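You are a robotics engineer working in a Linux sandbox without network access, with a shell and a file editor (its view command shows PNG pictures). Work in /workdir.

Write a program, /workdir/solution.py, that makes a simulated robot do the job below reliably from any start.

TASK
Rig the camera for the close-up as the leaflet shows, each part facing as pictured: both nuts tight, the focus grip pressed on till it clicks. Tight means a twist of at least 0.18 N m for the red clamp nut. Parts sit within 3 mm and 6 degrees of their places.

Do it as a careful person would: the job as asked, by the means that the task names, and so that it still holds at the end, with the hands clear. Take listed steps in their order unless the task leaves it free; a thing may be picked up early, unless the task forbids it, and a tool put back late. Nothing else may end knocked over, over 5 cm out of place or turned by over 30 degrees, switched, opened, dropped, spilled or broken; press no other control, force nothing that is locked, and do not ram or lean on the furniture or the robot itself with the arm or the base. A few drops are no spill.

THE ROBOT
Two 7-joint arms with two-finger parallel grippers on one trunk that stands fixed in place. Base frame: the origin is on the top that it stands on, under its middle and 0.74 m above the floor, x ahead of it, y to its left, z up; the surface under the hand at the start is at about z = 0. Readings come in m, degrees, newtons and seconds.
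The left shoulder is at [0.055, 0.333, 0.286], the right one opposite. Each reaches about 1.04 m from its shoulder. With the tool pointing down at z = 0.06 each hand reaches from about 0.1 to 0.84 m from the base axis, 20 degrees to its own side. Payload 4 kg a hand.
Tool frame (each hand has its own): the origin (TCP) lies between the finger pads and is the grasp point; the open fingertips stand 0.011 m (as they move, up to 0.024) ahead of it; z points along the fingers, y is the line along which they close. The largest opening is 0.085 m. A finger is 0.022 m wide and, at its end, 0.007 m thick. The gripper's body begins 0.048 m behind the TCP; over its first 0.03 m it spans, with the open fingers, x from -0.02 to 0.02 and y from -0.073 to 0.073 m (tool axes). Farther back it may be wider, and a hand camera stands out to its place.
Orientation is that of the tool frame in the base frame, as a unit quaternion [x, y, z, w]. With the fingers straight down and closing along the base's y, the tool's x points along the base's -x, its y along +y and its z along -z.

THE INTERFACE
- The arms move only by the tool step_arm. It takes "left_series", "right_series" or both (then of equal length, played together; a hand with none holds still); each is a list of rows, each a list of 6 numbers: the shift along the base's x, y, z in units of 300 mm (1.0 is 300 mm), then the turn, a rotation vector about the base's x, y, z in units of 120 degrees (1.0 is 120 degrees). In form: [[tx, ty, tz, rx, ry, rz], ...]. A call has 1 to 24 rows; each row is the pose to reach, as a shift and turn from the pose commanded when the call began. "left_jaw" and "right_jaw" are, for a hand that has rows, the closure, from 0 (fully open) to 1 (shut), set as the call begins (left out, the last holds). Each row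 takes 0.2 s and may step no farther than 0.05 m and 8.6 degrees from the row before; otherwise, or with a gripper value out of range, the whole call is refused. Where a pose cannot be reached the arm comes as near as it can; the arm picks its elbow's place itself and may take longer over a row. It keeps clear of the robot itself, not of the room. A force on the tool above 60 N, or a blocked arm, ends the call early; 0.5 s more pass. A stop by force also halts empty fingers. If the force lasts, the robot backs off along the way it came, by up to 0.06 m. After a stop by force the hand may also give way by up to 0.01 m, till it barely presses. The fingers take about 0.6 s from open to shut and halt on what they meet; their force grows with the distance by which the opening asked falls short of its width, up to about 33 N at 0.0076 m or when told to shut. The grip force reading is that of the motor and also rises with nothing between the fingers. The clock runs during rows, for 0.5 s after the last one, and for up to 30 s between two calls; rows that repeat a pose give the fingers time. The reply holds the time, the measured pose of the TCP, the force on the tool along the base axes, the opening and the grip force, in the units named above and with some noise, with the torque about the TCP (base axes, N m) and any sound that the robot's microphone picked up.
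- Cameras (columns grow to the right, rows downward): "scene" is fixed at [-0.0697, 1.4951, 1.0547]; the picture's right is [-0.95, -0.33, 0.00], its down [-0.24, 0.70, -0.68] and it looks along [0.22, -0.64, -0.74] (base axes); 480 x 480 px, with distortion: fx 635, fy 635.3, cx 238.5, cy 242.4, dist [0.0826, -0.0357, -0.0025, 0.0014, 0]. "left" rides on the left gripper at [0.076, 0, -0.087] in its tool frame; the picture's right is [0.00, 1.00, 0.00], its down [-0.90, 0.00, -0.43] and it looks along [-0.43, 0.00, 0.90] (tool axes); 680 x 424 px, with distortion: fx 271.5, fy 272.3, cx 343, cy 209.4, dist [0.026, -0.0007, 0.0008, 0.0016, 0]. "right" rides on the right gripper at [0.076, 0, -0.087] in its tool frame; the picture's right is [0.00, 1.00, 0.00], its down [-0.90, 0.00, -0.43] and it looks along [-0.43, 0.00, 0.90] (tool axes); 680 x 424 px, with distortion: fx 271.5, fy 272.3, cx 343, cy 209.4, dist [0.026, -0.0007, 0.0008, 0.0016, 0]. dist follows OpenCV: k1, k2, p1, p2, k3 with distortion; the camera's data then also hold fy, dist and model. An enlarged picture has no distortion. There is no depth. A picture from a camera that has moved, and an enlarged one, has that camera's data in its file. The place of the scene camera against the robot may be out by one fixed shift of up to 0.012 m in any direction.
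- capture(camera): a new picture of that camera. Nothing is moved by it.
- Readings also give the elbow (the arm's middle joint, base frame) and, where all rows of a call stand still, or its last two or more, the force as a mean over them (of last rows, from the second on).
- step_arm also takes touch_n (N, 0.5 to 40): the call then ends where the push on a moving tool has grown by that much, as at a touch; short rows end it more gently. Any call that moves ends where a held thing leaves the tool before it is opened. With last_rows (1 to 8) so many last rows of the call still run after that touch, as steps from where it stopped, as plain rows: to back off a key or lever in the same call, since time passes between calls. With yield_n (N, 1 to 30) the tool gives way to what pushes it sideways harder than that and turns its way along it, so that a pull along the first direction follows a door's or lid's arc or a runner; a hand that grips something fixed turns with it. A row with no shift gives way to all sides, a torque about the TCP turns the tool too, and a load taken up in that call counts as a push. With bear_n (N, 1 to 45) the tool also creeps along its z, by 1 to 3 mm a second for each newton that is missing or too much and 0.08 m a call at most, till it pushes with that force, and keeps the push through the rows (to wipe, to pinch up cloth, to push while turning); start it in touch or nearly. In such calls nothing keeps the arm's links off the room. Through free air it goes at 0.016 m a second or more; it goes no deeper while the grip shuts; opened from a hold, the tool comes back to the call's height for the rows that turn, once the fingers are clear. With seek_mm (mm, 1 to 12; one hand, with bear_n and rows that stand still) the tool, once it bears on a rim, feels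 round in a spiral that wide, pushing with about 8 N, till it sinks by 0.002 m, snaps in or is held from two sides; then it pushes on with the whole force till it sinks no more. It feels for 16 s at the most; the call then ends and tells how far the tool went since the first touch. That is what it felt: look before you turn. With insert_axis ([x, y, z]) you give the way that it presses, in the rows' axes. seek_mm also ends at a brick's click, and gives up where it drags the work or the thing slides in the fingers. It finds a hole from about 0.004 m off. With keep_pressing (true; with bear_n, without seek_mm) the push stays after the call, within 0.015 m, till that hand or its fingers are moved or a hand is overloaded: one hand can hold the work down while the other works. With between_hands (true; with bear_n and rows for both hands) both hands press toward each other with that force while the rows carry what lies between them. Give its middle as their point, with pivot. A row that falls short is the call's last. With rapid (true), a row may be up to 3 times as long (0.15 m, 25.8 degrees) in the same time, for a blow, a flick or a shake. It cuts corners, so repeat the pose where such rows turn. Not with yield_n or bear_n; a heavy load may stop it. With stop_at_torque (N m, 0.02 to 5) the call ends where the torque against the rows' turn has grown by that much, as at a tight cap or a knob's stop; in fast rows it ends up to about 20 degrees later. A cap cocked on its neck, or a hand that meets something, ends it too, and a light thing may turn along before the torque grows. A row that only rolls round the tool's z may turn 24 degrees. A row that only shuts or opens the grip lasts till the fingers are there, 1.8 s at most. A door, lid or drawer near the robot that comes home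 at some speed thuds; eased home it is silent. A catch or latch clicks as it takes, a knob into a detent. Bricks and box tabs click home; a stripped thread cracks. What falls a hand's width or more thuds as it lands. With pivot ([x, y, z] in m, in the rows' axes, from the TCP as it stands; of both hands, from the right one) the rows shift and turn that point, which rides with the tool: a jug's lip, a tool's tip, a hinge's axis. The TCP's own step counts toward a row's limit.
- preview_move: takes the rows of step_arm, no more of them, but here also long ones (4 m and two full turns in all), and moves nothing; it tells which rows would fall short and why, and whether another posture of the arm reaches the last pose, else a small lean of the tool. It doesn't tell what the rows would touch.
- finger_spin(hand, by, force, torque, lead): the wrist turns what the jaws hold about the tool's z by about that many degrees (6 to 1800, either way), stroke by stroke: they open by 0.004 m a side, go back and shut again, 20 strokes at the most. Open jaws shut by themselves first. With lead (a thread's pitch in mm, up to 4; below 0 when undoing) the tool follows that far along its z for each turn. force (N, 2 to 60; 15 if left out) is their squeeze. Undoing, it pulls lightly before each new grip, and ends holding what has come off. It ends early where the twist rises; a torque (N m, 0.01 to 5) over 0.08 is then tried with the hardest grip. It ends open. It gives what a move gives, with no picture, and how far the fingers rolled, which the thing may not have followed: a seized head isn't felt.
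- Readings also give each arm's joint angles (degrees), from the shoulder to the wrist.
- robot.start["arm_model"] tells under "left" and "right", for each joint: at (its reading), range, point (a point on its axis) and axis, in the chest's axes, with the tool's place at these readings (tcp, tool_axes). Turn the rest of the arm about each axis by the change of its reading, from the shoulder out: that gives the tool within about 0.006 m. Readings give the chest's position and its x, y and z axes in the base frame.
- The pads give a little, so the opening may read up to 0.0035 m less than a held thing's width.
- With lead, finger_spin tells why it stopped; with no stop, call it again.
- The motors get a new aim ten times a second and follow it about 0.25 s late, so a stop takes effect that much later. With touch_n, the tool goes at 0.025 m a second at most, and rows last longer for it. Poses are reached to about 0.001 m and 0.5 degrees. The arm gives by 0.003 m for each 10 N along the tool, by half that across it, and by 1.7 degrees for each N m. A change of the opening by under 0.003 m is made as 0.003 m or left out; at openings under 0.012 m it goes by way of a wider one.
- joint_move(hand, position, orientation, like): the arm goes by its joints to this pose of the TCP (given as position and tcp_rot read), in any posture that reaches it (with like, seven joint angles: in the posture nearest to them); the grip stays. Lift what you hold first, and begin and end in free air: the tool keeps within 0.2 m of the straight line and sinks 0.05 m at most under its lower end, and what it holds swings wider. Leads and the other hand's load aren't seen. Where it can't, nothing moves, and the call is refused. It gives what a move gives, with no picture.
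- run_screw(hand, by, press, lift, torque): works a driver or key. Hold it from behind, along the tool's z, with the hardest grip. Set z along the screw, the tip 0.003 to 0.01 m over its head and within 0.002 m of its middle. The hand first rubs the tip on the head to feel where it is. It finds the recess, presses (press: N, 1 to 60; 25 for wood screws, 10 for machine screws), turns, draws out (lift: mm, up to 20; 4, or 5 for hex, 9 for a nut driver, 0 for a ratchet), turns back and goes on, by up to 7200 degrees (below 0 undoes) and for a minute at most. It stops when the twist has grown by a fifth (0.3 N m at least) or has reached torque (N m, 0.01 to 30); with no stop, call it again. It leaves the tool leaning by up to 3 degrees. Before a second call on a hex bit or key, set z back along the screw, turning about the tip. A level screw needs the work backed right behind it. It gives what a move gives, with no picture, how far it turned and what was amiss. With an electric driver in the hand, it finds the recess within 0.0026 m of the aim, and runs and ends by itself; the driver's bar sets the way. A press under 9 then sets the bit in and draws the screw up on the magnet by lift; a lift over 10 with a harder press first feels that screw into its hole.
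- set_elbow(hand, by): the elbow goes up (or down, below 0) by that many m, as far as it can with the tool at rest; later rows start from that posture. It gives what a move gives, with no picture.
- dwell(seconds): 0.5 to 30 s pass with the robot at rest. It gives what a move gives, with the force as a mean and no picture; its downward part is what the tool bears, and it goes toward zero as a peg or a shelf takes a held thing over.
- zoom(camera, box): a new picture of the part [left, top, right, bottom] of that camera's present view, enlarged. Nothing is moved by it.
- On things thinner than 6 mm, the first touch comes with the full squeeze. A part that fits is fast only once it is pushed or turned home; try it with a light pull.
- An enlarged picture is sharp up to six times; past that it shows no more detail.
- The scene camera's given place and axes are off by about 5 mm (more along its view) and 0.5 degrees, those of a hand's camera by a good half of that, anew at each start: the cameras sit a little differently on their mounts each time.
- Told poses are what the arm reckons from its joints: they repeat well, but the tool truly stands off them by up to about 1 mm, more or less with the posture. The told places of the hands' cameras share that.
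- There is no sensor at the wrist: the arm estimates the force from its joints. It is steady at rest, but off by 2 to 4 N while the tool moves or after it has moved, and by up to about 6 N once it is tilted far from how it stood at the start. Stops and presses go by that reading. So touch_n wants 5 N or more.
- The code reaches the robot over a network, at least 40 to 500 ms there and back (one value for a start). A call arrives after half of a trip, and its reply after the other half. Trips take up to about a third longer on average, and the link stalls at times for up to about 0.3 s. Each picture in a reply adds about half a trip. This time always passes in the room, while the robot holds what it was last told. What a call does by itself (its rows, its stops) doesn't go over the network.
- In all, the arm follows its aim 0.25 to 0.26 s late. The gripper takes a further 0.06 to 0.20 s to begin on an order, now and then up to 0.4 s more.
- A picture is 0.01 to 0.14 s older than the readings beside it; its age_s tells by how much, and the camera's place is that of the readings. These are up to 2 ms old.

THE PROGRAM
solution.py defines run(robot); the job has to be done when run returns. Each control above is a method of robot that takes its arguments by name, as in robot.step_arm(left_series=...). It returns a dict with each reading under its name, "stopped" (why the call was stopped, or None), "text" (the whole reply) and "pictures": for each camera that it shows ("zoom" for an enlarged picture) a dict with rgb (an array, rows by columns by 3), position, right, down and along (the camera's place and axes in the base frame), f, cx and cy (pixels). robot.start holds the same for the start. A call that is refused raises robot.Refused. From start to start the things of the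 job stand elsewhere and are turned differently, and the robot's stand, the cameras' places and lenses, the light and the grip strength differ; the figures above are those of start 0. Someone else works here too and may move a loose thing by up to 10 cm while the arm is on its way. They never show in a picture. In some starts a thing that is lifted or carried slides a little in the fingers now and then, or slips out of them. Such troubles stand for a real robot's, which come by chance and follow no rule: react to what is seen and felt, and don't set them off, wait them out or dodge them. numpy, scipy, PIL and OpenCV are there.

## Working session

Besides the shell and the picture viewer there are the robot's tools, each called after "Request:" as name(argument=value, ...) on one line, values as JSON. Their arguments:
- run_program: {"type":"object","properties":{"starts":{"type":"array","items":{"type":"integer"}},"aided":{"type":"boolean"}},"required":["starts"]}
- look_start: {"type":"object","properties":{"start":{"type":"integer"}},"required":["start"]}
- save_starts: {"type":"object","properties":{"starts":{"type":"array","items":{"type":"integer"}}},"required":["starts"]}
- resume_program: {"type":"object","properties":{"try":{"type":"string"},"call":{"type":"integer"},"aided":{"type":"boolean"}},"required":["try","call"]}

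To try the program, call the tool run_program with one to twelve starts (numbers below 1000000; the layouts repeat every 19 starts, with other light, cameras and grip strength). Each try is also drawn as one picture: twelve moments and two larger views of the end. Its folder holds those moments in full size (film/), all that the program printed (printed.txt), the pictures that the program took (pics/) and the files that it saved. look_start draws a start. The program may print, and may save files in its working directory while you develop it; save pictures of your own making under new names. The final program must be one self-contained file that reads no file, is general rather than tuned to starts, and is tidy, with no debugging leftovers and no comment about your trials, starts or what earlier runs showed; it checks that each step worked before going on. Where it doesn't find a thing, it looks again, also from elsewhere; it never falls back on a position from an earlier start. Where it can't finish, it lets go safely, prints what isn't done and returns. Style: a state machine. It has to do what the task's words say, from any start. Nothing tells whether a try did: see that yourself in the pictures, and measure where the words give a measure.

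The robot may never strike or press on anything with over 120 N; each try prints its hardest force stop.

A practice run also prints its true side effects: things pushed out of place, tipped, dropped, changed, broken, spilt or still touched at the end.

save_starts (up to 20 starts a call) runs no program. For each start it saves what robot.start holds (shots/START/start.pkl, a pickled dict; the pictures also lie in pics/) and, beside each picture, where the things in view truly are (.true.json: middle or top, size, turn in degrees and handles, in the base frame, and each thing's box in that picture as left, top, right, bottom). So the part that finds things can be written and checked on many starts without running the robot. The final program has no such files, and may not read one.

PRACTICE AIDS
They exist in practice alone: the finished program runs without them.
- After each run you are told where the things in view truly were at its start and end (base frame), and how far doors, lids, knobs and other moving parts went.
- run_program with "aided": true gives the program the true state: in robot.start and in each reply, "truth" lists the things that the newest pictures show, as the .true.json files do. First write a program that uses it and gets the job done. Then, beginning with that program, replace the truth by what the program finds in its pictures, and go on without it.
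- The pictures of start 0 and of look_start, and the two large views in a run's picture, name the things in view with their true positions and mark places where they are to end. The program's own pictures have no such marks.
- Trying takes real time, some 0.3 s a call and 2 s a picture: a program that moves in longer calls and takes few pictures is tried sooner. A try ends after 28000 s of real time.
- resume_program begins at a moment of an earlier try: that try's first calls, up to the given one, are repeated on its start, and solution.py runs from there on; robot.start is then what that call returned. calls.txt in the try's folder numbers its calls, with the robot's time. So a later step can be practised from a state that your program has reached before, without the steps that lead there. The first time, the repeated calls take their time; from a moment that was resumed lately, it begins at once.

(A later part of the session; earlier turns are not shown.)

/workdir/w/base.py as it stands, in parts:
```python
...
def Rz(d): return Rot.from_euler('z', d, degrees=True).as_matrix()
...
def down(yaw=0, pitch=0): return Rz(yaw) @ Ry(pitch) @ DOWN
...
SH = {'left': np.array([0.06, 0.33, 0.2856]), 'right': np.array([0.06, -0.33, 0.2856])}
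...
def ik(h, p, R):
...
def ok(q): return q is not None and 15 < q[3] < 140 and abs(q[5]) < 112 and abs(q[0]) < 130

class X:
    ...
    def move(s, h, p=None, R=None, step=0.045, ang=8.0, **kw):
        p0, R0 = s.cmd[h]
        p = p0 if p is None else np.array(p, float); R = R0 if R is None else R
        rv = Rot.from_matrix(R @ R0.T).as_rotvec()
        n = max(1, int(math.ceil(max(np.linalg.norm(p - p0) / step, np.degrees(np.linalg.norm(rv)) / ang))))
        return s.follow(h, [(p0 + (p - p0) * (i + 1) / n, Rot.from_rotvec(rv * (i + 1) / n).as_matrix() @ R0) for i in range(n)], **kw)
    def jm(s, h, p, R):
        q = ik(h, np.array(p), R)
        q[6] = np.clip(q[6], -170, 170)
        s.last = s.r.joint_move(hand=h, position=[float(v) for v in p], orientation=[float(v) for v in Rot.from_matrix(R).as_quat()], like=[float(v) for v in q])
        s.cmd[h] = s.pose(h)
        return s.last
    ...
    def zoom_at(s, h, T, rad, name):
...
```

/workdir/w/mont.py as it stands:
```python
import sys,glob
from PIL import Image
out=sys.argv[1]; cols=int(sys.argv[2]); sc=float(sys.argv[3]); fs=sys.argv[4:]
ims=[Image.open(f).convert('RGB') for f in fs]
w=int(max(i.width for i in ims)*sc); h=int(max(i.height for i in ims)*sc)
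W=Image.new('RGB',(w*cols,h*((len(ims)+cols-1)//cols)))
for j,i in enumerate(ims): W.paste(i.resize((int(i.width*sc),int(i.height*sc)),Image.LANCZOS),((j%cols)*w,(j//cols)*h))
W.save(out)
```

```bash
mkdir -p /workdir/w/src; cd /workdir/w; cat > src/10_geometry.py <<'EOF'
import math
from dataclasses import dataclass, field

import cv2
import numpy as np
from scipy.spatial.transform import Rotation

MM = 0.001
UP = np.array([0.0, 0.0, 1.0])


# ---------------------------------------------------------------- poses and solids

def pose(x=0.0, y=0.0, z=0.0, yaw=0.0):
    """A 4 x 4 pose: a shift in metres and a turn about z in degrees."""
    c, s = math.cos(math.radians(yaw)), math.sin(math.radians(yaw))
    return np.array([[c, -s, 0, x], [s, c, 0, y], [0, 0, 1, z], [0, 0, 0, 1.0]])


def shift(vector):
    return pose(*vector)


def turn(axis, degrees):
    result = np.eye(4)
    result[:3, :3] = Rotation.from_rotvec(np.asarray(axis, float) * degrees, degrees=True).as_matrix()
    return result


def inverse(frame):
    result = np.eye(4)
    result[:3, :3] = frame[:3, :3].T
    result[:3, 3] = -frame[:3, :3].T @ frame[:3, 3]
    return result


def apply(frame, points):
    return np.asarray(points) @ frame[:3, :3].T + frame[:3, 3]


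def nudged(frame, step):
    """The frame shifted by step[:3] and turned about its own origin by the rotation vector step[3:]."""
    result = frame.copy()
    result[:3, :3] = Rotation.from_rotvec(step[3:6]).as_matrix() @ frame[:3, :3]
    result[:3, 3] += step[:3]
    return result


def difference(start, end):
    """The step with which `nudged` takes start to end."""
    spin = Rotation.from_matrix(end[:3, :3] @ start[:3, :3].T).as_rotvec()
    return np.r_[end[:3, 3] - start[:3, 3], spin]


def apart(first, second):
    """Distance (m) and angle (degrees) between two poses."""
    step = difference(first, second)
    return np.linalg.norm(step[:3]), math.degrees(np.linalg.norm(step[3:]))


def yaw_of(frame):
    return math.degrees(math.atan2(frame[1, 0], frame[0, 0]))


def wrap(degrees):
    return (degrees + 180.0) % 360.0 - 180.0


def unit(vectors):
    return vectors / np.maximum(np.linalg.norm(vectors, axis=-1, keepdims=True), 1e-12)


def box(x, y, z, tint, taper=(0, 0)):
    """A convex solid as two rings of corners (mm); the taper narrows the top."""
    def ring(height, dx, dy):
        x0, x1, y0, y1 = x[0] + dx, x[1] - dx, y[0] + dy, y[1] - dy
        return [(x0, y0, height), (x1, y0, height), (x1, y1, height), (x0, y1, height)]
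    return np.array(ring(z[0], 0, 0), float), np.array(ring(z[1], *taper), float), tint


def drum(axis, middle, radius, span, tint, end_radius=None, sides=24):
    """A cylinder or cone along x (axis 0) or z (axis 2); middle holds the two other coordinates."""
    angles = np.arange(sides) * 2 * math.pi / sides

    def ring(r, at):
        a, b, c = middle[0] + r * np.cos(angles), middle[1] + r * np.sin(angles), np.full(sides, float(at))
        return np.stack([c, a, b] if axis == 0 else [a, b, c], axis=1)
    return ring(radius, span[0]), ring(end_radius or radius, span[1]), tint


def both(half):
    return (-half, half)


class Shape:
    """A rigid thing made of convex solids, in its own frame."""

    def __init__(self, solids):
        normals, offsets, tints, starts, edges, bounds = [], [], [], [], [], []
        for low, high, tint in solids:
            low, high, n, first = low * MM, high * MM, len(low), len(normals)
            corners = np.vstack([low, high])
            faces = [np.array([low[i], low[(i + 1) % n], high[(i + 1) % n], high[i]]) for i in range(n)]
            for face in faces + [low, high]:
                spokes = face - face.mean(0)
                normal = unit(np.cross(spokes, np.roll(spokes, -1, 0)).sum(0) * 1e12)
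                normal *= np.sign(normal @ (face.mean(0) - corners.mean(0)))
                normals.append(normal)
                offsets.append(normal @ face.mean(0))
                tints.append(tint)
            for i in range(n):
                j = (i + 1) % n
                edges.append((low[i], high[i], first + (i - 1) % n, first + i, n > 8))
                edges.append((low[i], low[j], first + i, first + n, False))
                edges.append((high[i], high[j], first + i, first + n + 1, False))
            starts.append(first)
            bounds.append((corners.min(0), corners.max(0)))
        self.normals, self.offsets, self.tints = np.array(normals), np.array(offsets), np.array(tints)
        self.starts, self.bounds = np.array(starts), np.array(bounds)
        self.tails, self.heads, self.left, self.right, self.smooth = (np.array(v) for v in zip(*edges))
        self.low, self.high = self.bounds[:, 0].min(0), self.bounds[:, 1].max(0)
        self.middle = (self.low + self.high) / 2
        self.radius = np.linalg.norm(self.high - self.low) / 2
        self.corners = np.array([[x, y, z] for x, y, z in
                                 np.stack(np.meshgrid(*zip(self.low, self.high)), -1).reshape(-1, 3)])

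    def cast(self, eye, rays):
        """For unit rays from the eye: the distance to the first hit (inf if none) and the face hit."""
        depth, face = np.full(len(rays), np.inf), np.zeros(len(rays), int)
        near = np.linalg.norm(np.cross(rays, self.middle - eye), axis=1) < self.radius + MM
        if near.any():
            slope = rays[near] @ self.normals.T
            reach = (self.offsets - self.normals @ eye) / np.where(np.abs(slope) < 1e-9, 1e-9, slope)
            entering = np.where(slope <= -1e-9, reach, -np.inf)
            enter = np.maximum.reduceat(entering, self.starts, axis=1)
            leave = np.minimum.reduceat(np.where(slope > -1e-9, reach, np.inf), self.starts, axis=1)
            enter[(enter > leave) | (enter < 0)] = np.inf
            solid = enter.argmin(1)
            depth[near] = enter.min(1)
            own = np.searchsorted(self.starts, np.arange(len(self.normals)), 'right') - 1 == solid[:, None]
            face[near] = np.where(own, entering, -np.inf).argmax(1)
        return depth, face

    def outline(self, eye, spacing):
        """Points on the edges that can be seen from the eye, with their directions."""
        facing = self.normals @ eye > self.offsets
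        a, b = facing[self.left], facing[self.right]
        chosen = np.flatnonzero(np.where(self.smooth, a != b, a | b))
        lengths = np.linalg.norm(self.heads - self.tails, axis=1)[chosen]
        marks = np.arange(spacing / 2, lengths.sum(), spacing)
        index = np.searchsorted(np.cumsum(lengths), marks)
        share = 1 - (np.cumsum(lengths)[index] - marks) / lengths[index]
        edge = chosen[index]
        along = self.heads[edge] - self.tails[edge]
        points = self.tails[edge] + along * share[:, None]
        rays, distance = unit(points - eye), np.linalg.norm(points - eye, axis=1)
        aside = unit(np.cross(along, rays)) * 0.15 * MM
        depth, face = self.cast(eye, np.vstack([rays, unit(points + aside - eye), unit(points - aside - eye)]))
        (own, one, two), (_, face1, face2) = np.minimum(depth, 9).reshape(3, -1), face.reshape(3, -1)
        seam = ((np.abs(one - two) < 2 * MM) & (self.tints[face1] == self.tints[face2])
                & ((self.normals[face1] * self.normals[face2]).sum(1) > 0.95))
        keep = (own > distance - 0.3 * MM) & ~seam
        self.dbg = (edge[keep], share[keep])
        return points[keep], unit(along[keep])
EOF
cat > src/30_vision.py <<'EOF'


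# ---------------------------------------------------------------- pictures and fitting

class View:
    """An undistorted picture with its camera's pose (x right, y down, z along the view)."""

    def __init__(self, rgb, frame, f, cx, cy, blockers=()):
        self.rgb, self.frame, self.f, self.centre = rgb, frame, f, np.array([cx, cy])
        self.size = np.array(rgb.shape[1::-1])
        self.blockers = list(blockers)
        self.tensors = {}

    @property
    def eye(self):
        return self.frame[:3, 3]

    def project(self, points):
        local = (points - self.eye) @ self.frame[:3, :3]
        return local[..., :2] / np.maximum(local[..., 2:], 1e-6) * self.f + self.centre

    def rays(self, pixels):
        local = (np.asarray(pixels, float) - self.centre) / self.f
        return unit(np.concatenate([local, np.ones_like(local[..., :1])], -1) @ self.frame[:3, :3].T)

    def on_level(self, pixels, height):
        rays = self.rays(pixels)
        return self.eye + rays * ((height - self.eye[2]) / np.minimum(rays[..., 2:], -1e-6))

    def inside(self, pixels, margin=2):
        return ((pixels > margin) & (pixels < self.size - 1 - margin)).all(-1)

    def sees(self, points, others=()):
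        """Which points are in the picture and not behind a finger or one of the (shape, pose) pairs."""
        seen = self.inside(self.project(points))
        for shape, frame in self.blockers + list(others):
            back = inverse(frame)
            eye, local = apply(back, self.eye), apply(back, points[seen])
            depth, _ = shape.cast(eye, unit(local - eye))
            seen[seen] = depth > np.linalg.norm(local - eye, axis=1) - 0.6 * MM
        return seen

    def tensor(self, blur):
        """The colour structure tensor (xx, xy, yy) of the picture."""
        if blur not in self.tensors:
            image = cv2.GaussianBlur(np.log(self.rgb.astype(np.float32) + 25), (0, 0), blur)
            gx, gy = (cv2.Sobel(image, cv2.CV_32F, dx, 1 - dx) * (blur + 0.6) / 8 for dx in (1, 0))
            self.tensors[blur] = np.dstack([(gx * gx).mean(2), (gx * gy).mean(2), (gy * gy).mean(2)])
        return self.tensors[blur]

    def edge_strength(self, pixels, normals, blur):
        """How strong an edge across the normals is at the pixels (both rows by columns by 2)."""
        xx, xy, yy = np.moveaxis(sample(self.tensor(blur), pixels), -1, 0)
        nx, ny = normals[..., 0], normals[..., 1]
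        across = xx * nx * nx + 2 * xy * nx * ny + yy * ny * ny
        return np.sqrt(np.maximum(across, 0)) - 1.5 * np.sqrt(np.maximum(xx + yy - across, 0))


def sample(image, pixels):
    return cv2.remap(image, pixels.astype(np.float32), None, cv2.INTER_LINEAR, borderMode=cv2.BORDER_CONSTANT)


@dataclass
class Edges:
    """Model edge points in one view and the picture's edges near each; offsets are in metres."""
    points: np.ndarray
    normals: np.ndarray
    offsets: np.ndarray
    weights: np.ndarray
    pixel: float


def find_edges(view, shape, frame, reach, others=()):
    pixel = np.linalg.norm(apply(frame, shape.middle) - view.eye) / view.f
    points, along = shape.outline(apply(inverse(frame), view.eye), max(4 * pixel, shape.radius / 70))
    points, along = apply(frame, points), along @ frame[:3, :3].T
    seen = view.sees(points, others)
    shape.dbg = tuple(v[seen] for v in shape.dbg)
    points, along = points[seen], along[seen]
    if not len(points):
        return None
    normals = unit(np.cross(along, points - view.eye))
    pixels = view.project(points)
    tangent = unit(view.project(points + along * MM) - pixels)
    across = tangent[:, ::-1] * [1, -1]
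    per_metre = ((view.project(points + normals * MM) - pixels) * across).sum(1) / MM
    blur = 1.6 if reach > 14 * pixel else 0.8
    half = int(min(max(reach / pixel, 4), 90) / blur) + 1
    steps = np.arange(-half, half + 1) * blur
    line = pixels[:, None] + across[:, None] * steps[None, :, None]
    strength = np.mean([view.edge_strength(line + tangent[:, None] * k * blur, across[:, None], blur)
                        for k in (-2, 0, 2)], axis=0)
    before, at, after = strength[:, :-2], strength[:, 1:-1], strength[:, 2:]
    peak = (at > before) & (at >= after) & (at > 0.006)
    fine = (before - after) / (2 * np.minimum(before - 2 * at + after, -1e-9))
    weights = np.where(peak, at ** 2 / (at ** 2 + 0.03 ** 2) + np.minimum(at, 0.3), 0)
    offsets = (steps[1:-1] + np.where(peak, fine, 0) * blur) / per_metre[:, None]
    best = np.argsort(-weights, axis=1)[:, :6]
    return Edges(points, normals, np.take_along_axis(offsets, best, 1), np.take_along_axis(weights, best, 1), pixel)


def solve_edges(found, slopes, prior_slopes, prior_gaps, reach):
    """The parameter step that lays the model edges on the picture's, matching ever more strictly."""
    slopes = np.vstack(slopes)
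    offsets, weights = (np.vstack([getattr(e, key) for e in found]) for key in ('offsets', 'weights'))
    floor = np.concatenate([np.full(len(e.points), max(0.8 * e.pixel, 0.22 * MM)) for e in found])
    step = np.zeros(slopes.shape[1])
    for spread in np.geomspace(reach / 2, max(reach / 8, 0.2 * MM), 8):
        sigma = np.maximum(spread, floor)
        gaps = offsets - (slopes @ step)[:, None]
        match = weights * np.exp(-0.5 * (gaps / sigma[:, None]) ** 2)
        match /= match.sum(1, keepdims=True) + 0.15
        trust = 1 / (6 * floor) ** 2
        normal = (slopes.T * (match.sum(1) * trust)) @ slopes + prior_slopes.T @ prior_slopes
        step = np.linalg.solve(normal, slopes.T @ ((match * offsets).sum(1) * trust) + prior_slopes.T @ prior_gaps)
    return step


def matched(edges):
    tolerance = max(1.3 * edges.pixel, 0.45 * MM)
    return np.minimum((edges.weights * (np.abs(edges.offsets) < tolerance)).max(1) * 2, 1)
EOF
cat > models0.py <<'EOF'
DARK, METAL, WHITE, RED, YELLOW, TEAL, PURPLE, GREEN, ORANGE, BLUE, SLATE, HOLE, SCREEN = range(13)
def tenon(x, y, z, ch, tp):
    return [box(x, y, (z[0], z[1]-ch), METAL), box(x, y, (z[1]-ch, z[1]), METAL, (tp, tp))]
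def sled(p):
    s=[box(both(p['L']),both(p['W']),(0,p['plate']),DARK), box((p['b0'],p['b1']),(p['bv0'],p['bv1']),(0,p['bz']),DARK),
       drum(2,(p['su'],p['sv']),p['sr'],(p['bz'],p['sz']-1),METAL),drum(2,(p['su'],p['sv']),p['sr'],(p['sz']-1,p['sz']),METAL,p['sr']-1),
       box((p['h0'],p['h1']),both(p['hw']),(p['plate'],p['hz']),METAL), *tenon((p['ht0'],p['ht1']),both(p['htw']),(p['hz'],p['htz']),p['hch'],p['htp']),
       box((p['c0'],p['c1']),both(p['cw']),(p['plate'],p['cz']),METAL), *tenon((p['ct0'],p['ct1']),both(p['ctw']),(p['cz'],p['ctz']),p['cch'],p['ctp']),
       box((p['r0'],p['r1']),both(p['rw']),(p['plate'],p['rz']),METAL)]
    for e in (-1,1):
        u=sorted((e*p['e0'],e*p['w0']))
        s+=[box(sorted((e*p['w0'],e*p['w1'])),both(p['ww']),(p['plate'],p['wz']),METAL), box(u,both(p['ww']),(p['plate'],p['floor']),METAL),
            box(u,both(p['mw']),(p['floor'],p['mz']-p['mch']),METAL),box(u,both(p['mw']),(p['mz']-p['mch'],p['mz']),METAL,(0,p['mtp'])),
            drum(2,(e*p['tu'],0),p['tr'],(p['mz'],p['tz']-1),METAL),drum(2,(e*p['tu'],0),p['tr'],(p['tz']-1,p['tz']),METAL,p['tr']-1)]
        for k in (-1,1):
            v=sorted((k*p['o0'],k*p['ww']))
            s+=[box(u,v,(p['floor'],p['oz']-p['och']),METAL),box(u,v,(p['oz']-p['och'],p['oz']),METAL,(0,p['otp']))]
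    return s
P={}
P['sled']=dict(L=155,W=51,plate=12,b0=2,b1=38,bv0=-85,bv1=-51,bz=30,su=20,sv=-68,sr=4,sz=41,h0=62,h1=98,hw=19,hz=38,ht0=72,ht1=88,htw=12,htz=48,hch=4,htp=1.5,
  c0=-83,c1=-17,cw=19,cz=38,ct0=-71,ct1=-29,ctw=9,ctz=52,cch=4,ctp=1.5,r0=26,r1=40,rw=12,rz=53,e0=122,w0=148,w1=155,ww=51,wz=47,floor=22,mw=22,mz=32,mch=4,mtp=1.5,tu=135,tr=3,tz=64,o0=39,oz=34,och=4,otp=1.5)
def camera(p):
    s=[box(both(p['L']),both(p['W']),(0,p['H']),DARK),box((p['b0'],p['b1']),both(p['bw']),(p['H']-1,p['H']+.05),HOLE),box((p['c0'],p['c1']),both(p['cw']),(p['H']-1,p['H']+.05),HOLE),
       *tenon((p['s0'],p['s1']),both(p['sw']),(p['H'],p['sz']),p['sch'],p['stp']),box((p['L'],p['m1']),both(p['mw']),(p['mz0'],p['mf']),METAL)]
    for k in (-1,1):
        s+=[box((p['L'],p['m1']),sorted((k*p['mi'],k*p['mw'])),(p['mf'],p['mz']),METAL),box((p['m0'],p['m1']),sorted((k*p['ml'],k*p['mi'])),(p['mf'],p['mz']),METAL)]
    return s
P['camera']=dict(L=35,W=29,H=70,b0=-30,b1=-8,bw=19.5,c0=-2.5,c1=3,cw=13,s0=15,s1=27,sw=13,sz=81,sch=3,stp=1.5,m0=41,m1=46,mw=29,mi=26,ml=20,mz0=7,mf=14,mz=48)
def hood(p):
    return [box(both(p['L']),both(p['W']),(0,p['H']),DARK)]+[box((k*p['s']-p['sh'],k*p['s']+p['sh']),both(p['sw']),(p['H']-1,p['H']+.05),HOLE) for k in (-1,1)]
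P['hood']=dict(L=24,W=38,H=78,s=12,sh=3.6,sw=31)
def plain(t): return lambda p:[box(both(p['L']),both(p['W']),(0,p['H']),t)]
monitor=plain(DARK);P['monitor']=dict(L=34,W=11,H=52)
battery=plain(YELLOW);P['battery']=dict(L=10.5,W=18.5,H=50)
def clamp(p): return plain(METAL)(p)+[drum(2,(0,0),p['r'],(11,p['H']+.05),HOLE)]
P['clamp']=dict(L=12,W=45,H=12,r=3.7)
def bar(p):
    s=plain(METAL)(p)
    for v in (p['v0'],p['v1'],p['v2']): s+=tenon((p['u']-p['pl'],p['u']+p['pl']),(v-p['pw'],v+p['pw']),(p['H'],p['pz']),p['ch'],p['tp'])
    return s
P['bar']=dict(L=13,W=78,H=15,v0=-58,v1=0,v2=58,u=0,pl=4.5,pw=4.5,pz=25,ch=3,tp=1)
def lens(p):
    a=(0,0)
    return [drum(0,a,p['fr'],(p['f0'],p['f1']),METAL,sides=36),drum(0,a,p['nr'],(p['f1'],p['b0']),METAL,sides=36),drum(0,a,p['r'],(p['b0'],p['g0']),DARK,sides=36),drum(0,a,p['r'],(p['g0'],p['g1']),YELLOW,sides=36),drum(0,a,p['r'],(p['g1'],p['b1']),DARK,sides=36)]
P['lens']=dict(fr=25,f0=-32,f1=-29,nr=19,b0=-21,r=24,g0=24,g1=27,b1=32)
def mic(p):
    a=(0,p['z'])
    return [box((p['f0'],p['f1']),both(p['fw']),(0,p['fz']),DARK),drum(0,a,p['r0'],(p['x0'],p['x1']),WHITE),drum(0,a,p['r1'],(p['x1'],p['x2']),PURPLE),drum(0,a,p['r1'],(p['x2'],p['x3']),PURPLE,p['r2'])]
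P['mic']=dict(f0=-12,f1=12,fw=10,fz=20,z=29,r0=9,x0=-32,x1=-8,r1=12,x2=26,x3=32,r2=8)
def flood(p):
    s=[box((p['x0'],p['x1']),both(p['W']),(0,p['H']),TEAL),box((p['x1'],p['x3']),both(p['W']),(0,p['fz']),TEAL)]
    for k in (-1,1):
        s+=[box((p['x1'],p['x3']),sorted((k*p['wi'],k*p['W'])),(p['fz'],p['H']),TEAL),box((p['x2'],p['x3']),sorted((k*p['wl'],k*p['wi'])),(p['fz'],p['H']),TEAL)]
    return s
P['flood']=dict(x0=-18.5,x1=10,x2=15.5,x3=18.5,W=27,H=46,fz=5,wi=23,wl=19)
def rack(p):
    s=[box((p['u0'],p['u1']),both(p['W']),(0,4),SLATE)]
    c=[p['u0'],-60-p['g0'],-60+p['g0'],-20-p['g0'],-20+p['g0'],20-p['g1'],20+p['g1'],60-p['g1'],60+p['g1'],p['u1']]
    s+=[box(c[2*i:2*i+2],both(p['W']),(4,p['H']),SLATE) for i in range(5)]
    s+=[box((-60-p['ft'],-60+p['ft']),both(p['fw']),(4,p['fz']),ORANGE),box((-20-p['ft'],-20+p['ft']),both(p['fw']),(4,p['fz']),GREEN),box((20-p['dt'],20+p['dt']),both(p['dw']),(4,p['dz']),WHITE),box((60-p['ct'],60+p['ct']),both(p['cw']),(4,p['cz']),BLUE)]
    return s
P['rack']=dict(u0=-78,u1=78,W=34,H=16,g0=3.6,g1=2.6,ft=3,fw=30,fz=89,dt=2,dw=22,dz=64,ct=2,cw=12,cz=40)
def rods(p):
    s=[drum(0,(k*p['v'],p['z']),p['r'],both(p['L']),DARK) for k in (-1,1)]
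    s+=[box(sorted((k*p['u0'],k*p['u1'])),both(p['W']),(0,p['H']),SLATE) for k in (-1,1)]+[box(both(p['u0']),both(p['bw']),(0,p['bz']),SLATE)]
    return s
P['rods']=dict(v=22.5,z=13.5,r=7.5,L=146,u0=92,u1=108,W=40,H=12,bw=6,bz=5)
EOF
cat > fitdims.py <<'EOF'
import pickle,glob,re,sys,os
exec(open('/workdir/w/src/10_geometry.py').read()); exec(open('/workdir/w/src/30_vision.py').read()); exec(open('/workdir/w/models0.py').read())
np.set_printoptions(precision=2,suppress=True,linewidth=170)
D='/workdir/runs/005_start9/my/'
FING=Shape([box(both(13),sorted((k*41,k*75)),(-60,13),DARK) for k in (-1,1)]+[box(both(22),both(75),(-90,-44),DARK)])
def load(f):
    p=pickle.load(open(f[:-4]+'.pkl','rb')); fr=np.eye(4); fr[:3,:3]=Rotation.from_matrix(np.c_[p['right'],p['down'],p['along']]).as_matrix(); fr[:3,3]=p['position']
    T=np.eye(4);T[:3,3],T[:3,:3]=p['tcp']
    v=View(cv2.imread(f)[...,::-1].copy(),fr,p['f'],p['cx'],p['cy'],[(FING,T)]); v.told=fr.copy(); v.name=os.path.basename(f)[:-4]; v.f0=v.f; v.tcp=T
    return v
POSE=dict(sled=pose(.343,.071,0,-88)@pose(0,.017),camera=pose(.132,.198,0,-48)@pose(-.0055),hood=pose(.549,.329,0,97),monitor=pose(.196,.055,0,-129),battery=pose(.443,.288,0,150),clamp=pose(.174,-.058,0,-162),bar=pose(.307,-.161,0,-83),
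  lens=pose(.335,.393,.0245,-150),mic=pose(.093,-.102,0,-118),flood=pose(.395,-.309,0,-101),rack=pose(.485,-.2,0,-90),rods=pose(.4755,.06,0,-90))
VIEWS={k:[load(f) for f in sorted(glob.glob(D+k[:3]+'*.png')) if not (k=='bar' and 'bat' in f)] for k in POSE}
VIEWS['bar']=[v for v in VIEWS['bar'] if v.name.startswith('bar')]; VIEWS['battery']=[v for v in VIEWS['battery'] if v.name.startswith('bat')]
mount=np.zeros(7)
def setmount():
    for vs in VIEWS.values():
        for v in vs: v.frame=v.told@nudged(np.eye(4),mount[:6]+getattr(v,'own',0)); v.f=v.f0*(1+mount[6])
def draw(v,shape,fr):
    im=v.rgb.copy(); pts,_=shape.outline(apply(inverse(fr),v.eye),0.0008)
    for u in v.project(apply(fr,pts)): cv2.circle(im,(int(round(u[0])),int(round(u[1]))),0,(255,0,255),1) if abs(u).max()<5000 else 0
    return im
def joint(names,reach,dims=(),fitmount=True,dsig=1.0,own=None):
    global mount
    cols=7; idx={}
    for k in names:
        idx[k]=cols; cols+=6+(len(P[k]) if k in dims else 0)
    vidx={}
    if own:
        for k in names:
            for v in VIEWS[k]: vidx[v.name]=cols; cols+=6
    F=[];S=[];pr=np.zeros(cols); gap=np.zeros(cols)
    pr[:7]=[1/.005]*3+[1/.01]*3+[1/.003] if fitmount else 1e9
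    for k in names:
        build=globals()[k]; sh=Shape(build(P[k])); fr=POSE[k]; i=idx[k]
        pr[i:i+6]=[1/.01,1/.01,1e6 if k!='lens' else 1/.001,1e6,1e6,1/.1]
        if k=='lens': pr[i+3:i+5]=1/.02
        if k in dims:
            alt=[Shape(build({**P[k],q:P[k][q]+.01})) for q in P[k]]; pr[i+6:i+6+len(alt)]=[1/dsig if q not in FIX.get(k,'') .split() else 1e4 for q in P[k]]
        for v in VIEWS[k]:
            e=find_edges(v,sh,fr,reach)
            if e is None: continue
            J=np.zeros((len(e.points),cols)); n=e.normals; C=v.frame[:3,:3]
            J[:,:3]=-n@C; J[:,3:6]=-np.cross(e.points-v.eye,n)@C
            loc=(e.points-v.eye)@C; J[:,6]=((n@C)[:,:2]*loc[:,:2]).sum(1)
            J[:,i:i+3]=n; J[:,i+3:i+6]=np.cross(e.points-fr[:3,3],n)
            if own:
                j=vidx[v.name]; J[:,j:j+6]=J[:,:6]; pr[j:j+6]=[1/own]*3+[1/(own*2)]*3; gap[j:j+6]=-getattr(v,'own',np.zeros(6))*pr[j:j+6]
            if k in dims:
                ed,t=sh.dbg; base=sh.tails[ed]+(sh.heads[ed]-sh.tails[ed])*t[:,None]
                for a,s2 in enumerate(alt): J[:,i+6+a]=(((s2.tails[ed]+(s2.heads[ed]-s2.tails[ed])*t[:,None]-base)@fr[:3,:3].T)*n).sum(1)/.01
            F.append(e);S.append(J); v.score=matched(e).mean()
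    st=solve_edges(F,S,np.diag(pr),gap,reach)
    mount=mount+st[:7]
    for k in names:
        i=idx[k]; POSE[k]=nudged(POSE[k],st[i:i+6])
        if k in dims:
            for a,q in enumerate(P[k]): P[k][q]+=st[i+6+a]
        if own:
            for v in VIEWS[k]: v.own=getattr(v,'own',0)+st[vidx[v.name]:vidx[v.name]+6]
    setmount()
    print(reach,'mount',mount[:3]*1000,np.degrees(mount[3:6]),round(mount[6],4),{k:round(np.mean([getattr(v,'score',0) for v in VIEWS[k]]),2).item() for k in names})
FIX={'sled':'L','camera':'','lens':'b1','mic':'x3','flood':'x0','rack':'','bar':''}
if __name__=='__main__':
    easy=['hood','monitor','battery','clamp']
    for r in (.008,.005,.003,.002): joint(easy,r)
    al=list(POSE)
    for r in (.006,.004): joint(al,r,fitmount=False)
    for r in (.004,.003,.002,.002): joint(al,r,dims=[k for k in al if k not in easy])
    for r in (.002,.0015,.001,.001): joint(al,r,dims=[k for k in al if k not in easy],own=.0004)
    for r in (.001,.001): joint(al,r,dims=al,own=.0004,fitmount=False)
    for k in al: print(k,POSE[k][:3,3]*1000,round(yaw_of(POSE[k]),1),{q:round(float(x),1) for q,x in P[k].items()})
    for k in al:
        for v in VIEWS[k]: cv2.imwrite(f'/workdir/w/ov_{v.name}.png',draw(v,Shape(globals()[k](P[k])),POSE[k])[...,::-1])
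    print({v.name:(v.own[:3]*1000).round(1).tolist() for v in VIEWS['sled']})
EOF
time python3 fitdims.py
```

```text
0.008 mount [-0.7   3.75  0.11] [ 0.18 -0.03  0.17] -0.0077 {'hood': 0.18, 'monitor': 0.05, 'battery': 0.02, 'clamp': 0.05}
0.005 mount [-0.87  4.16  1.34] [0.28 0.01 0.19] -0.0134 {'hood': 0.96, 'monitor': 0.8, 'battery': 0.87, 'clamp': 0.88}
0.003 mount [-1.05  4.4   2.41] [0.34 0.05 0.17] -0.0181 {'hood': 0.96, 'monitor': 0.76, 'battery': 0.88, 'clamp': 0.94}
0.002 mount [-1.01  4.12  3.2 ] [0.29 0.04 0.17] -0.0213 {'hood': 0.97, 'monitor': 0.78, 'battery': 0.9, 'clamp': 0.97}
0.006 mount [-1.01  4.12  3.2 ] [0.29 0.04 0.17] -0.0213 {'sled': 0.34, 'camera': 0.22, 'hood': 0.96, 'monitor': 0.82, 'battery': 0.88, 'clamp': 0.95, 'bar': 0.35, 'lens': 0.35, 'mic': 0.21, 'flood': 0.81, 'rack': 0.52, 'rods': 0.38}
0.004 mount [-1.01  4.12  3.2 ] [0.29 0.04 0.17] -0.0213 {'sled': 0.42, 'camera': 0.46, 'hood': 0.98, 'monitor': 0.78, 'battery': 0.88, 'clamp': 0.95, 'bar': 0.38, 'lens': 0.66, 'mic': 0.36, 'flood': 0.84, 'rack': 0.5, 'rods': 0.74}
0.004 mount [-1.07  2.66  2.19] [-0.07  0.04  0.13] -0.0123 {'sled': 0.42, 'camera': 0.5, 'hood': 0.98, 'monitor': 0.81, 'battery': 0.88, 'clamp': 0.95, 'bar': 0.41, 'lens': 0.67, 'mic': 0.37, 'flood': 0.82, 'rack': 0.53, 'rods': 0.75}
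0.003 mount [-1.1   2.33  1.32] [-0.16  0.04  0.13] -0.0082 {'sled': 0.75, 'camera': 0.63, 'hood': 0.93, 'monitor': 0.65, 'battery': 0.85, 'clamp': 0.98, 'bar': 0.82, 'lens': 0.84, 'mic': 0.6, 'flood': 0.9, 'rack': 0.82, 'rods': 0.89}
0.002 mount [-1.07  2.19  0.76] [-0.2   0.03  0.13] -0.0058 {'sled': 0.77, 'camera': 0.66, 'hood': 0.9, 'monitor': 0.66, 'battery': 0.85, 'clamp': 0.97, 'bar': 0.81, 'lens': 0.86, 'mic': 0.58, 'flood': 0.91, 'rack': 0.85, 'rods': 0.9}
0.002 mount [-1.03  2.11  0.43] [-0.22  0.03  0.13] -0.0042 {'sled': 0.78, 'camera': 0.67, 'hood': 0.89, 'monitor': 0.69, 'battery': 0.81, 'clamp': 0.97, 'bar': 0.82, 'lens': 0.87, 'mic': 0.62, 'flood': 0.92, 'rack': 0.85, 'rods': 0.9}
0.002 mount [-0.88  2.18 -0.31] [-0.19 -0.    0.12] -0.0039 {'sled': 0.78, 'camera': 0.67, 'hood': 0.89, 'monitor': 0.69, 'battery': 0.81, 'clamp': 0.97, 'bar': 0.82, 'lens': 0.88, 'mic': 0.65, 'flood': 0.91, 'rack': 0.86, 'rods': 0.9}
0.0015 mount [-0.85  2.18 -0.34] [-0.2  -0.01  0.11] -0.0037 {'sled': 0.82, 'camera': 0.67, 'hood': 0.98, 'monitor': 0.8, 'battery': 0.89, 'clamp': 0.98, 'bar': 0.82, 'lens': 0.89, 'mic': 0.69, 'flood': 0.91, 'rack': 0.86, 'rods': 0.91}
0.001 mount [-0.88  2.14 -0.36] [-0.21 -0.    0.11] -0.0035 {'sled': 0.82, 'camera': 0.71, 'hood': 0.98, 'monitor': 0.81, 'battery': 0.89, 'clamp': 0.98, 'bar': 0.82, 'lens': 0.89, 'mic': 0.69, 'flood': 0.91, 'rack': 0.86, 'rods': 0.91}
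0.001 mount [-0.91  2.1  -0.39] [-0.23  0.    0.11] -0.0033 {'sled': 0.82, 'camera': 0.72, 'hood': 0.98, 'monitor': 0.79, 'battery': 0.89, 'clamp': 0.98, 'bar': 0.82, 'lens': 0.89, 'mic': 0.68, 'flood': 0.91, 'rack': 0.86, 'rods': 0.91}
0.001 mount [-0.91  2.1  -0.39] [-0.23  0.    0.11] -0.0033 {'sled': 0.82, 'camera': 0.72, 'hood': 0.98, 'monitor': 0.77, 'battery': 0.89, 'clamp': 0.98, 'bar': 0.82, 'lens': 0.89, 'mic': 0.68, 'flood': 0.91, 'rack': 0.86, 'rods': 0.91}
0.001 mount [-0.91  2.1  -0.39] [-0.23  0.    0.11] -0.0033 {'sled': 0.82, 'camera': 0.72, 'hood': 0.99, 'monitor': 0.98, 'battery': 0.98, 'clamp': 0.98, 'bar': 0.82, 'lens': 0.89, 'mic': 0.68, 'flood': 0.91, 'rack': 0.87, 'rods': 0.91}
sled [360.66  72.12   0.  ] -87.6 {'L': 155.0, 'W': 49.1, 'plate': 15.7, 'b0': 0.5, 'b1': 39.5, 'bv0': -85.2, 'bv1': -48.6, 'bz': 29.0, 'su': 20.1, 'sv': -68.1, 'sr': 4.1, 'sz': 42.7, 'h0': 62.3, 'h1': 98.1, 'hw': 18.9, 'hz': 37.9, 'ht0': 72.1, 'ht1': 88.2, 'htw': 12.0, 'htz': 47.5, 'hch': 2.2, 'htp': 1.1, 'c0': -83.0, 'c1': -17.1, 'cw': 18.9, 'cz': 40.0, 'ct0': -70.1, 'ct1': -30.0, 'ctw': 8.0, 'ctz': 52.7, 'cch': 2.2, 'ctp': 1.1, 'r0': 26.3, 'r1': 40.0, 'rw': 11.7, 'rz': 53.5, 'e0': 123.2, 'w0': 147.5, 'w1': 154.2, 'ww': 50.0, 'wz': 45.9, 'floor': 22.6, 'mw': 21.9, 'mz': 34.4, 'mch': 3.1, 'mtp': 1.8, 'tu': 134.8, 'tr': 3.0, 'tz': 64.4, 'o0': 38.2, 'oz': 34.6, 'och': 3.3, 'otp': 1.8}
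camera [129.59 199.63   0.  ] -47.9 {'L': 34.8, 'W': 28.7, 'H': 70.4, 'b0': -31.2, 'b1': -9.1, 'bw': 19.1, 'c0': -2.1, 'c1': 1.9, 'cw': 12.7, 's0': 14.7, 's1': 26.7, 'sw': 11.2, 'sz': 82.0, 'sch': 4.9, 'stp': -0.7, 'm0': 38.9, 'm1': 45.8, 'mw': 28.7, 'mi': 25.6, 'ml': 19.6, 'mz0': 11.9, 'mf': 12.3, 'mz': 49.0}
hood [549.07 329.36   0.  ] 97.1 {'L': 23.8, 'W': 37.8, 'H': 77.9, 's': 12.0, 'sh': 3.6, 'sw': 30.9}
monitor [195.45  54.98  -0.  ] -128.9 {'L': 33.9, 'W': 10.7, 'H': 50.8}
battery [443.7  288.49   0.  ] 149.6 {'L': 10.5, 'W': 18.4, 'H': 49.0}
clamp [173.28 -58.22  -0.  ] -162.2 {'L': 12.1, 'W': 45.2, 'H': 11.6, 'r': 3.7}
bar [ 307.17 -160.43   -0.  ] -82.9 {'L': 12.9, 'W': 78.0, 'H': 13.6, 'v0': -60.2, 'v1': -0.0, 'v2': 60.3, 'u': -0.1, 'pl': 5.0, 'pw': 5.0, 'pz': 25.1, 'ch': 2.1, 'tp': 1.0}
lens [334.54 393.12  24.95] -150.3 {'fr': 24.9, 'f0': -31.2, 'f1': -28.1, 'nr': 19.2, 'b0': -20.1, 'r': 24.1, 'g0': 24.0, 'g1': 27.2, 'b1': 32.0}
mic [  92.03 -102.12    0.  ] -118.9 {'f0': -13.7, 'f1': 9.8, 'fw': 11.9, 'fz': 17.9, 'z': 28.2, 'r0': 8.0, 'x0': -33.1, 'x1': -6.0, 'r1': 12.1, 'x2': 27.4, 'x3': 32.0, 'r2': 8.3}
flood [ 395.07 -309.42   -0.  ] -100.8 {'x0': -18.5, 'x1': 9.1, 'x2': 18.2, 'x3': 18.1, 'W': 26.7, 'H': 45.8, 'fz': 5.0, 'wi': 22.6, 'wl': 19.5}
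rack [ 484.59 -199.92    0.  ] -89.9 {'u0': -80.0, 'u1': 80.3, 'W': 32.9, 'H': 19.7, 'g0': 3.5, 'g1': 2.8, 'ft': 2.8, 'fw': 29.7, 'fz': 89.1, 'dt': 2.2, 'dw': 22.0, 'dz': 64.3, 'ct': 2.1, 'cw': 11.9, 'cz': 39.9}
rods [474.83  60.24  -0.  ] -90.0 {'v': 22.3, 'z': 15.0, 'r': 6.8, 'L': 145.9, 'u0': 92.2, 'u1': 108.3, 'W': 39.8, 'H': 11.5, 'bw': 6.0, 'bz': 4.3}
{'sled0': [-0.1, 0.3, 0.2], 'sled1': [-0.0, 0.2, -0.0], 'sled2': [0.1, 0.6, 0.0], 'sled3': [0.3, 0.0, 0.1], 'sled4': [0.1, 0.1, 0.1], 'sledA0': [-0.2, -0.0, 0.0], 'sledA3': [-0.2, 0.1, 0.1], 'sledA4': [0.3, 0.3, 0.0], 'sledB0': [0.1, 0.1, -0.1], 'sledB1': [-0.2, 0.3, -0.2], 'sledB2': [-0.1, -0.1, 0.0], 'sledB3': [0.2, -0.1, 0.1], 'sledB4': [-0.2, 0.3, 0.2], 'sledC0': [-0.2, 0.1, -0.1], 'sledC2': [0.1, 0.2, -0.1], 'sledC3': [0.3, -0.1, 0.2], 'sledC4': [-0.0, 0.2, 0.1], 'sledD0': [-0.0, 0.1, -0.0], 'sledD1': [-0.1, 0.2, -0.1], 'sledD2': [0.1, 0.0, -0.1], 'sledD3': [0.1, -0.0, 0.2], 'sledD4': [-0.0, 0.2, 0.2], 'sledE0': [-0.2, 0.0, 0.0], 'sledE3': [0.1, -0.1, 0.1], 'sledE4': [0.1, -0.0, -0.0]}
real	0m46.937s
user	1m16.391s
sys	0m5.050s
```

```bash
cd /workdir/w; python3 -c "
import pickle,glob
print([f.split('/')[-1][:-4] for f in sorted(glob.glob('/workdir/runs/005_start9/my/*.pkl')) if pickle.load(open(f,'rb'))['hand']=='right'])"; python3 mont.py a.png 3 0.9 ov_cam0.png ov_cam3.png ov_mic0.png ov_mic3.png ov_flood1.png ov_sledB1.png ov_sledB2.png ov_rods1.png ov_rack2.png
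```

```text
['cam0']
```

View /workdir/w/a.png

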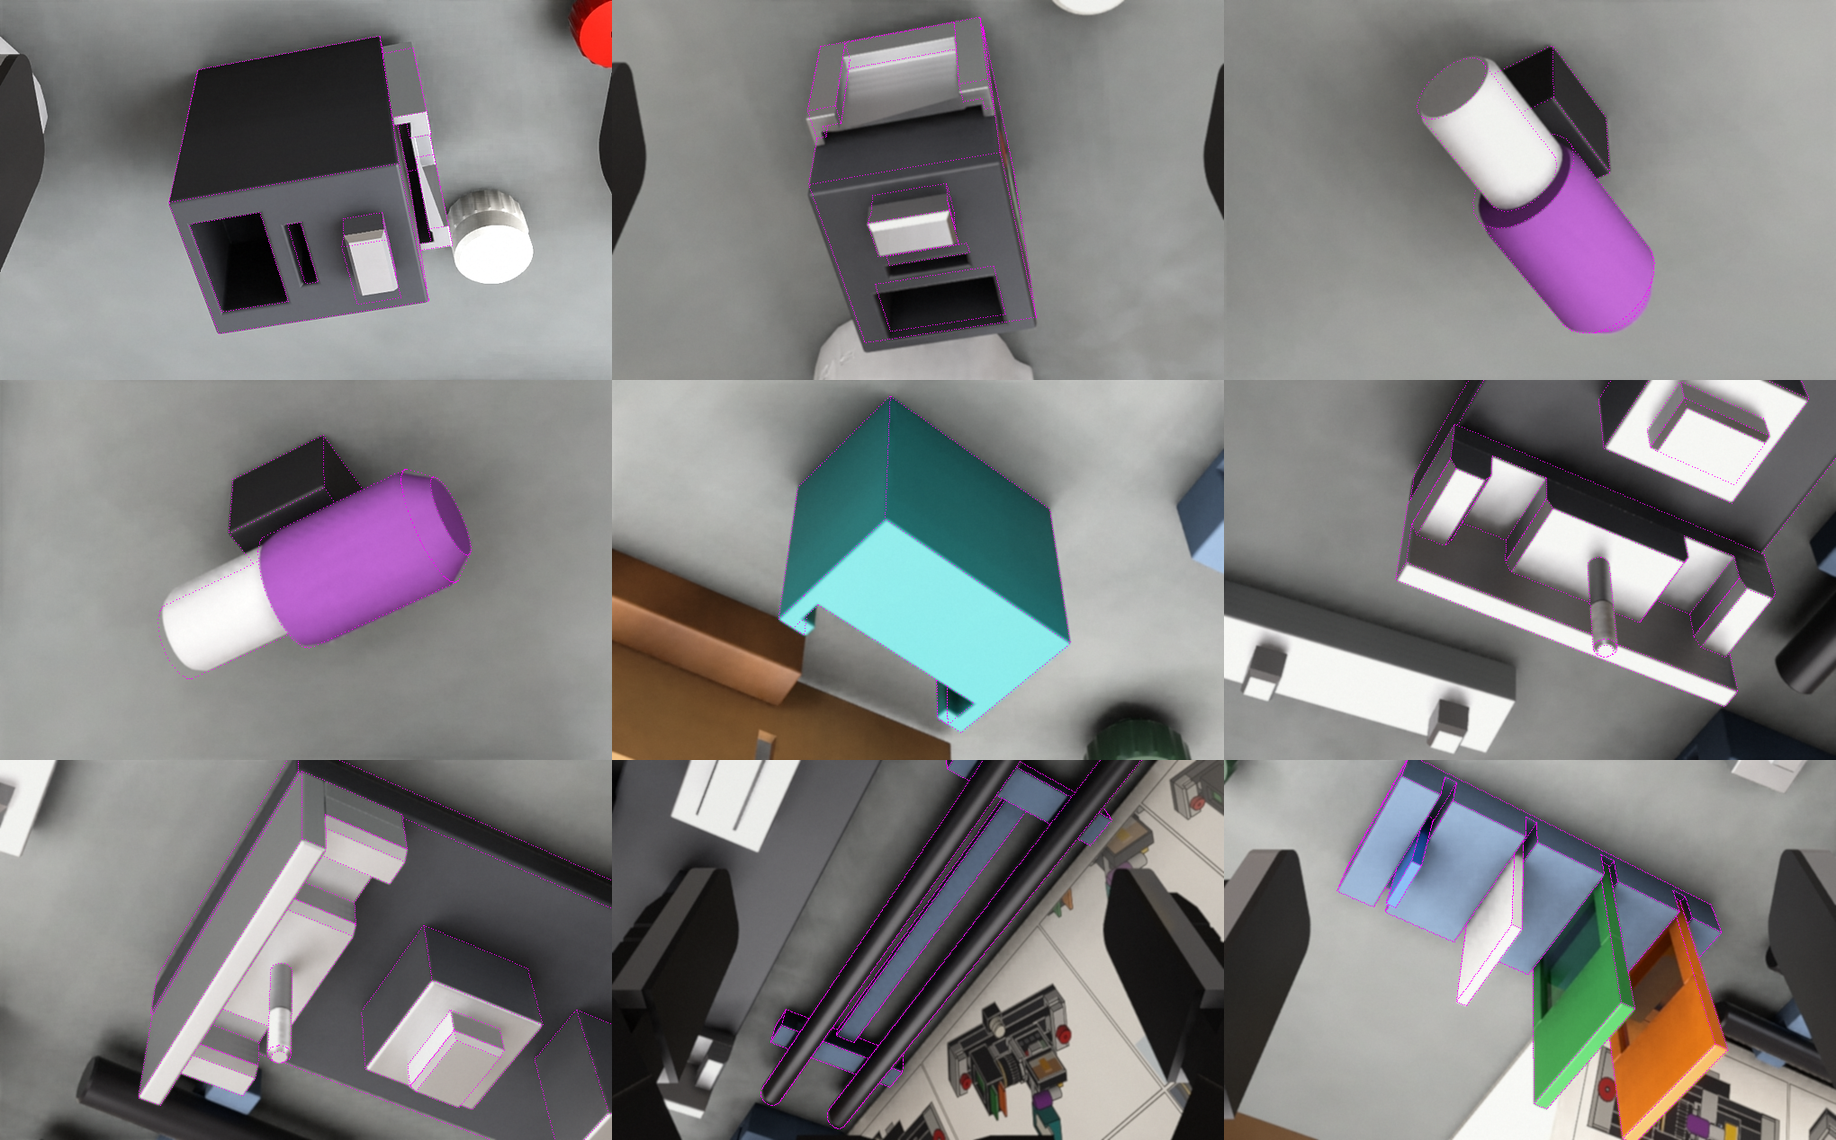

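```bash
cd /workdir; python3 - <<'EOF'
import pickle,numpy as np,cv2
def bp(i,pts,z):
    p=pickle.load(open(f'shots/{i}/start.pkl','rb'))['pictures']['scene']
    K=np.array([[p['f'],0,p['cx']],[0,p['fy'],p['cy']],[0,0,1]])
    for u in cv2.undistortPoints(np.array(pts,float)[:,None],K,p['dist'])[:,0]:
        d=p['along']+u[0]*p['right']+u[1]*p['down']; print(i,(p['position']+d*(z-p['position'][2])/d[2]).round(3))
bp(0,[(237,271),(227,319),(335,226),(149,348)],.01)
bp(16,[(213,284),(202,373),(233,325)],.01)
EOF
cat w/base.py - > solution.py <<'EOF'
def run(robot):
    x = X(robot)
    park = {'left': ([0.2, 0.72, 0.35], down(225)), 'right': ([0.2, -0.72, 0.35], down(135))}
    zero = robot.start['left_position'][1] > 0.7
    if zero:
        items = [('cam', [0.108, 0.906, 0.04], 0.062), ('nut', [0.243, 0.675, 0.01], 0.025), ('hood', [0.414, 0.985, 0.039], 0.062), ('sled', [0.36, 0.66, 0.03], 0.11), ('rods', [0.475, 0.66, 0.013], 0.1)]
    else:
        items = [('monitor', [0.198, 0.028, 0.026], 0.05), ('mic', [0.274, -0.044, 0.021], 0.04), ('flood', [0.287, -0.125, 0.023], 0.045), ('knob', [0.19, 0.145, 0.012], 0.03), ('bar', [0.348, 0.066, 0.013], 0.075)]
        x.move('right', x.pose('right')[0] + [-0.08, 0, 0.1]); x.jm('right', *park['right'])
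    x.move('left', x.pose('left')[0] + [-0.08, 0, 0.06])
    h = 'left'
    for k, (az, al) in enumerate([(30, 46), (90, 46), (150, 46), (180, 3), (210, 46), (270, 46), (330, 46)]):
        for name, c, rad in items:
            d = 0.28 if al > 10 else 0.22
            dirv = np.array([math.cos(math.radians(az)), math.sin(math.radians(az)), 0])
            cam = np.array(c) + d * (math.sin(math.radians(al)) * dirv + [0, 0, math.cos(math.radians(al))])
            R = down(az - 180); p = cam - R @ [0.076, 0, -0.087]
            if max(cam[0] + 0.03, p[0] + 0.075) > 0.55 and p[1] < 0.97: continue
            if not (ok(ik(h, p, R)) and ok(ik(h, np.r_[p[:2], 0.27], R)) and np.linalg.norm((p - SH[h])[:2]) > 0.26 and np.linalg.norm((cam - SH[h])[:2]) > 0.19 and min(np.linalg.norm(p[:2]), np.linalg.norm(cam[:2])) > 0.17): continue
            try:
                if np.abs(x.cmd[h][1] - R).max() < 0.05 and np.linalg.norm(x.cmd[h][0] - p) < 0.3:
                    x.move(h, p, R)
                else:
                    x.move(h, np.r_[x.cmd[h][0][:2], 0.27])
                    x.jm(h, np.r_[p[:2], 0.27], R)
                    x.move(h, p, R)
                x.zoom_at(h, c, rad, name + str(k))
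            except robot.Refused as e:
                print(name, 'refused', e)
    x.move(h, np.r_[x.cmd[h][0][:2], 0.27])
    if not zero:
        for k, p in enumerate([[0.35, 0.08, 0.33], [0.35, 0.45, 0.33]]):
            x.jm(h, p, down(-25 if k else 25)); x.zoom_at(h, [0.5, 0.26, 0.1], 1, 'leaf%d' % k)
        return
    R = np.array([[0, 0, 1], [-1, 0, 0], [0, -1, 0.]]).T
    x.jm(h, [0.36, 0.45, 0.36], down(180))
    x.jm(h, [0.36, 0.2, 0.3], R)
    x.move('right', np.array([0.36, 0.13, 0.47]), down(90))
    for j in (0, 0.4, 0.7, 0.9):
        r = x.move(h, jaw=j, hold=3); print(j, r['left_grip_width'], r['left_grip_force'])
        pic = x.zoom_at('right', [0.36, 0.25, 0.3], 0.09, 'grip%d' % (j * 10)); pickle.dump((x.pose(h), r['left_grip_width']), open('my/gripL%d.pk' % (j * 10), 'wb'))
        x.zoom_at(h, [0.36, 0.2, 0.3], 1, 'own%d' % (j * 10))
    x.move(h, [0.36, 0.1, 0.28], R @ Rz(90), jaw=0)
    x.zoom_at('right', [0.36, 0.2, 0.28], 0.14, 'side'); pickle.dump((x.pose(h), 0.085), open('my/sideL.pk', 'wb'))
EOF
```

```text
0 [0.219 0.669 0.01 ]
0 [0.197 0.794 0.01 ]
0 [0.052 0.469 0.01 ]
0 [0.317 0.907 0.01 ]
16 [0.254 0.262 0.01 ]
16 [0.095 0.106 0.01 ]
16 [0.21  0.152 0.01 ]
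```

```bash
cd /workdir; sed -i 's/\[0.243, 0.675, 0.01\], 0.025/[0.197, 0.794, 0.01], 0.03/; s/\[0.19, 0.145, 0.012\]/[0.21, 0.152, 0.012]/' solution.py
```

```text
(no output)
```

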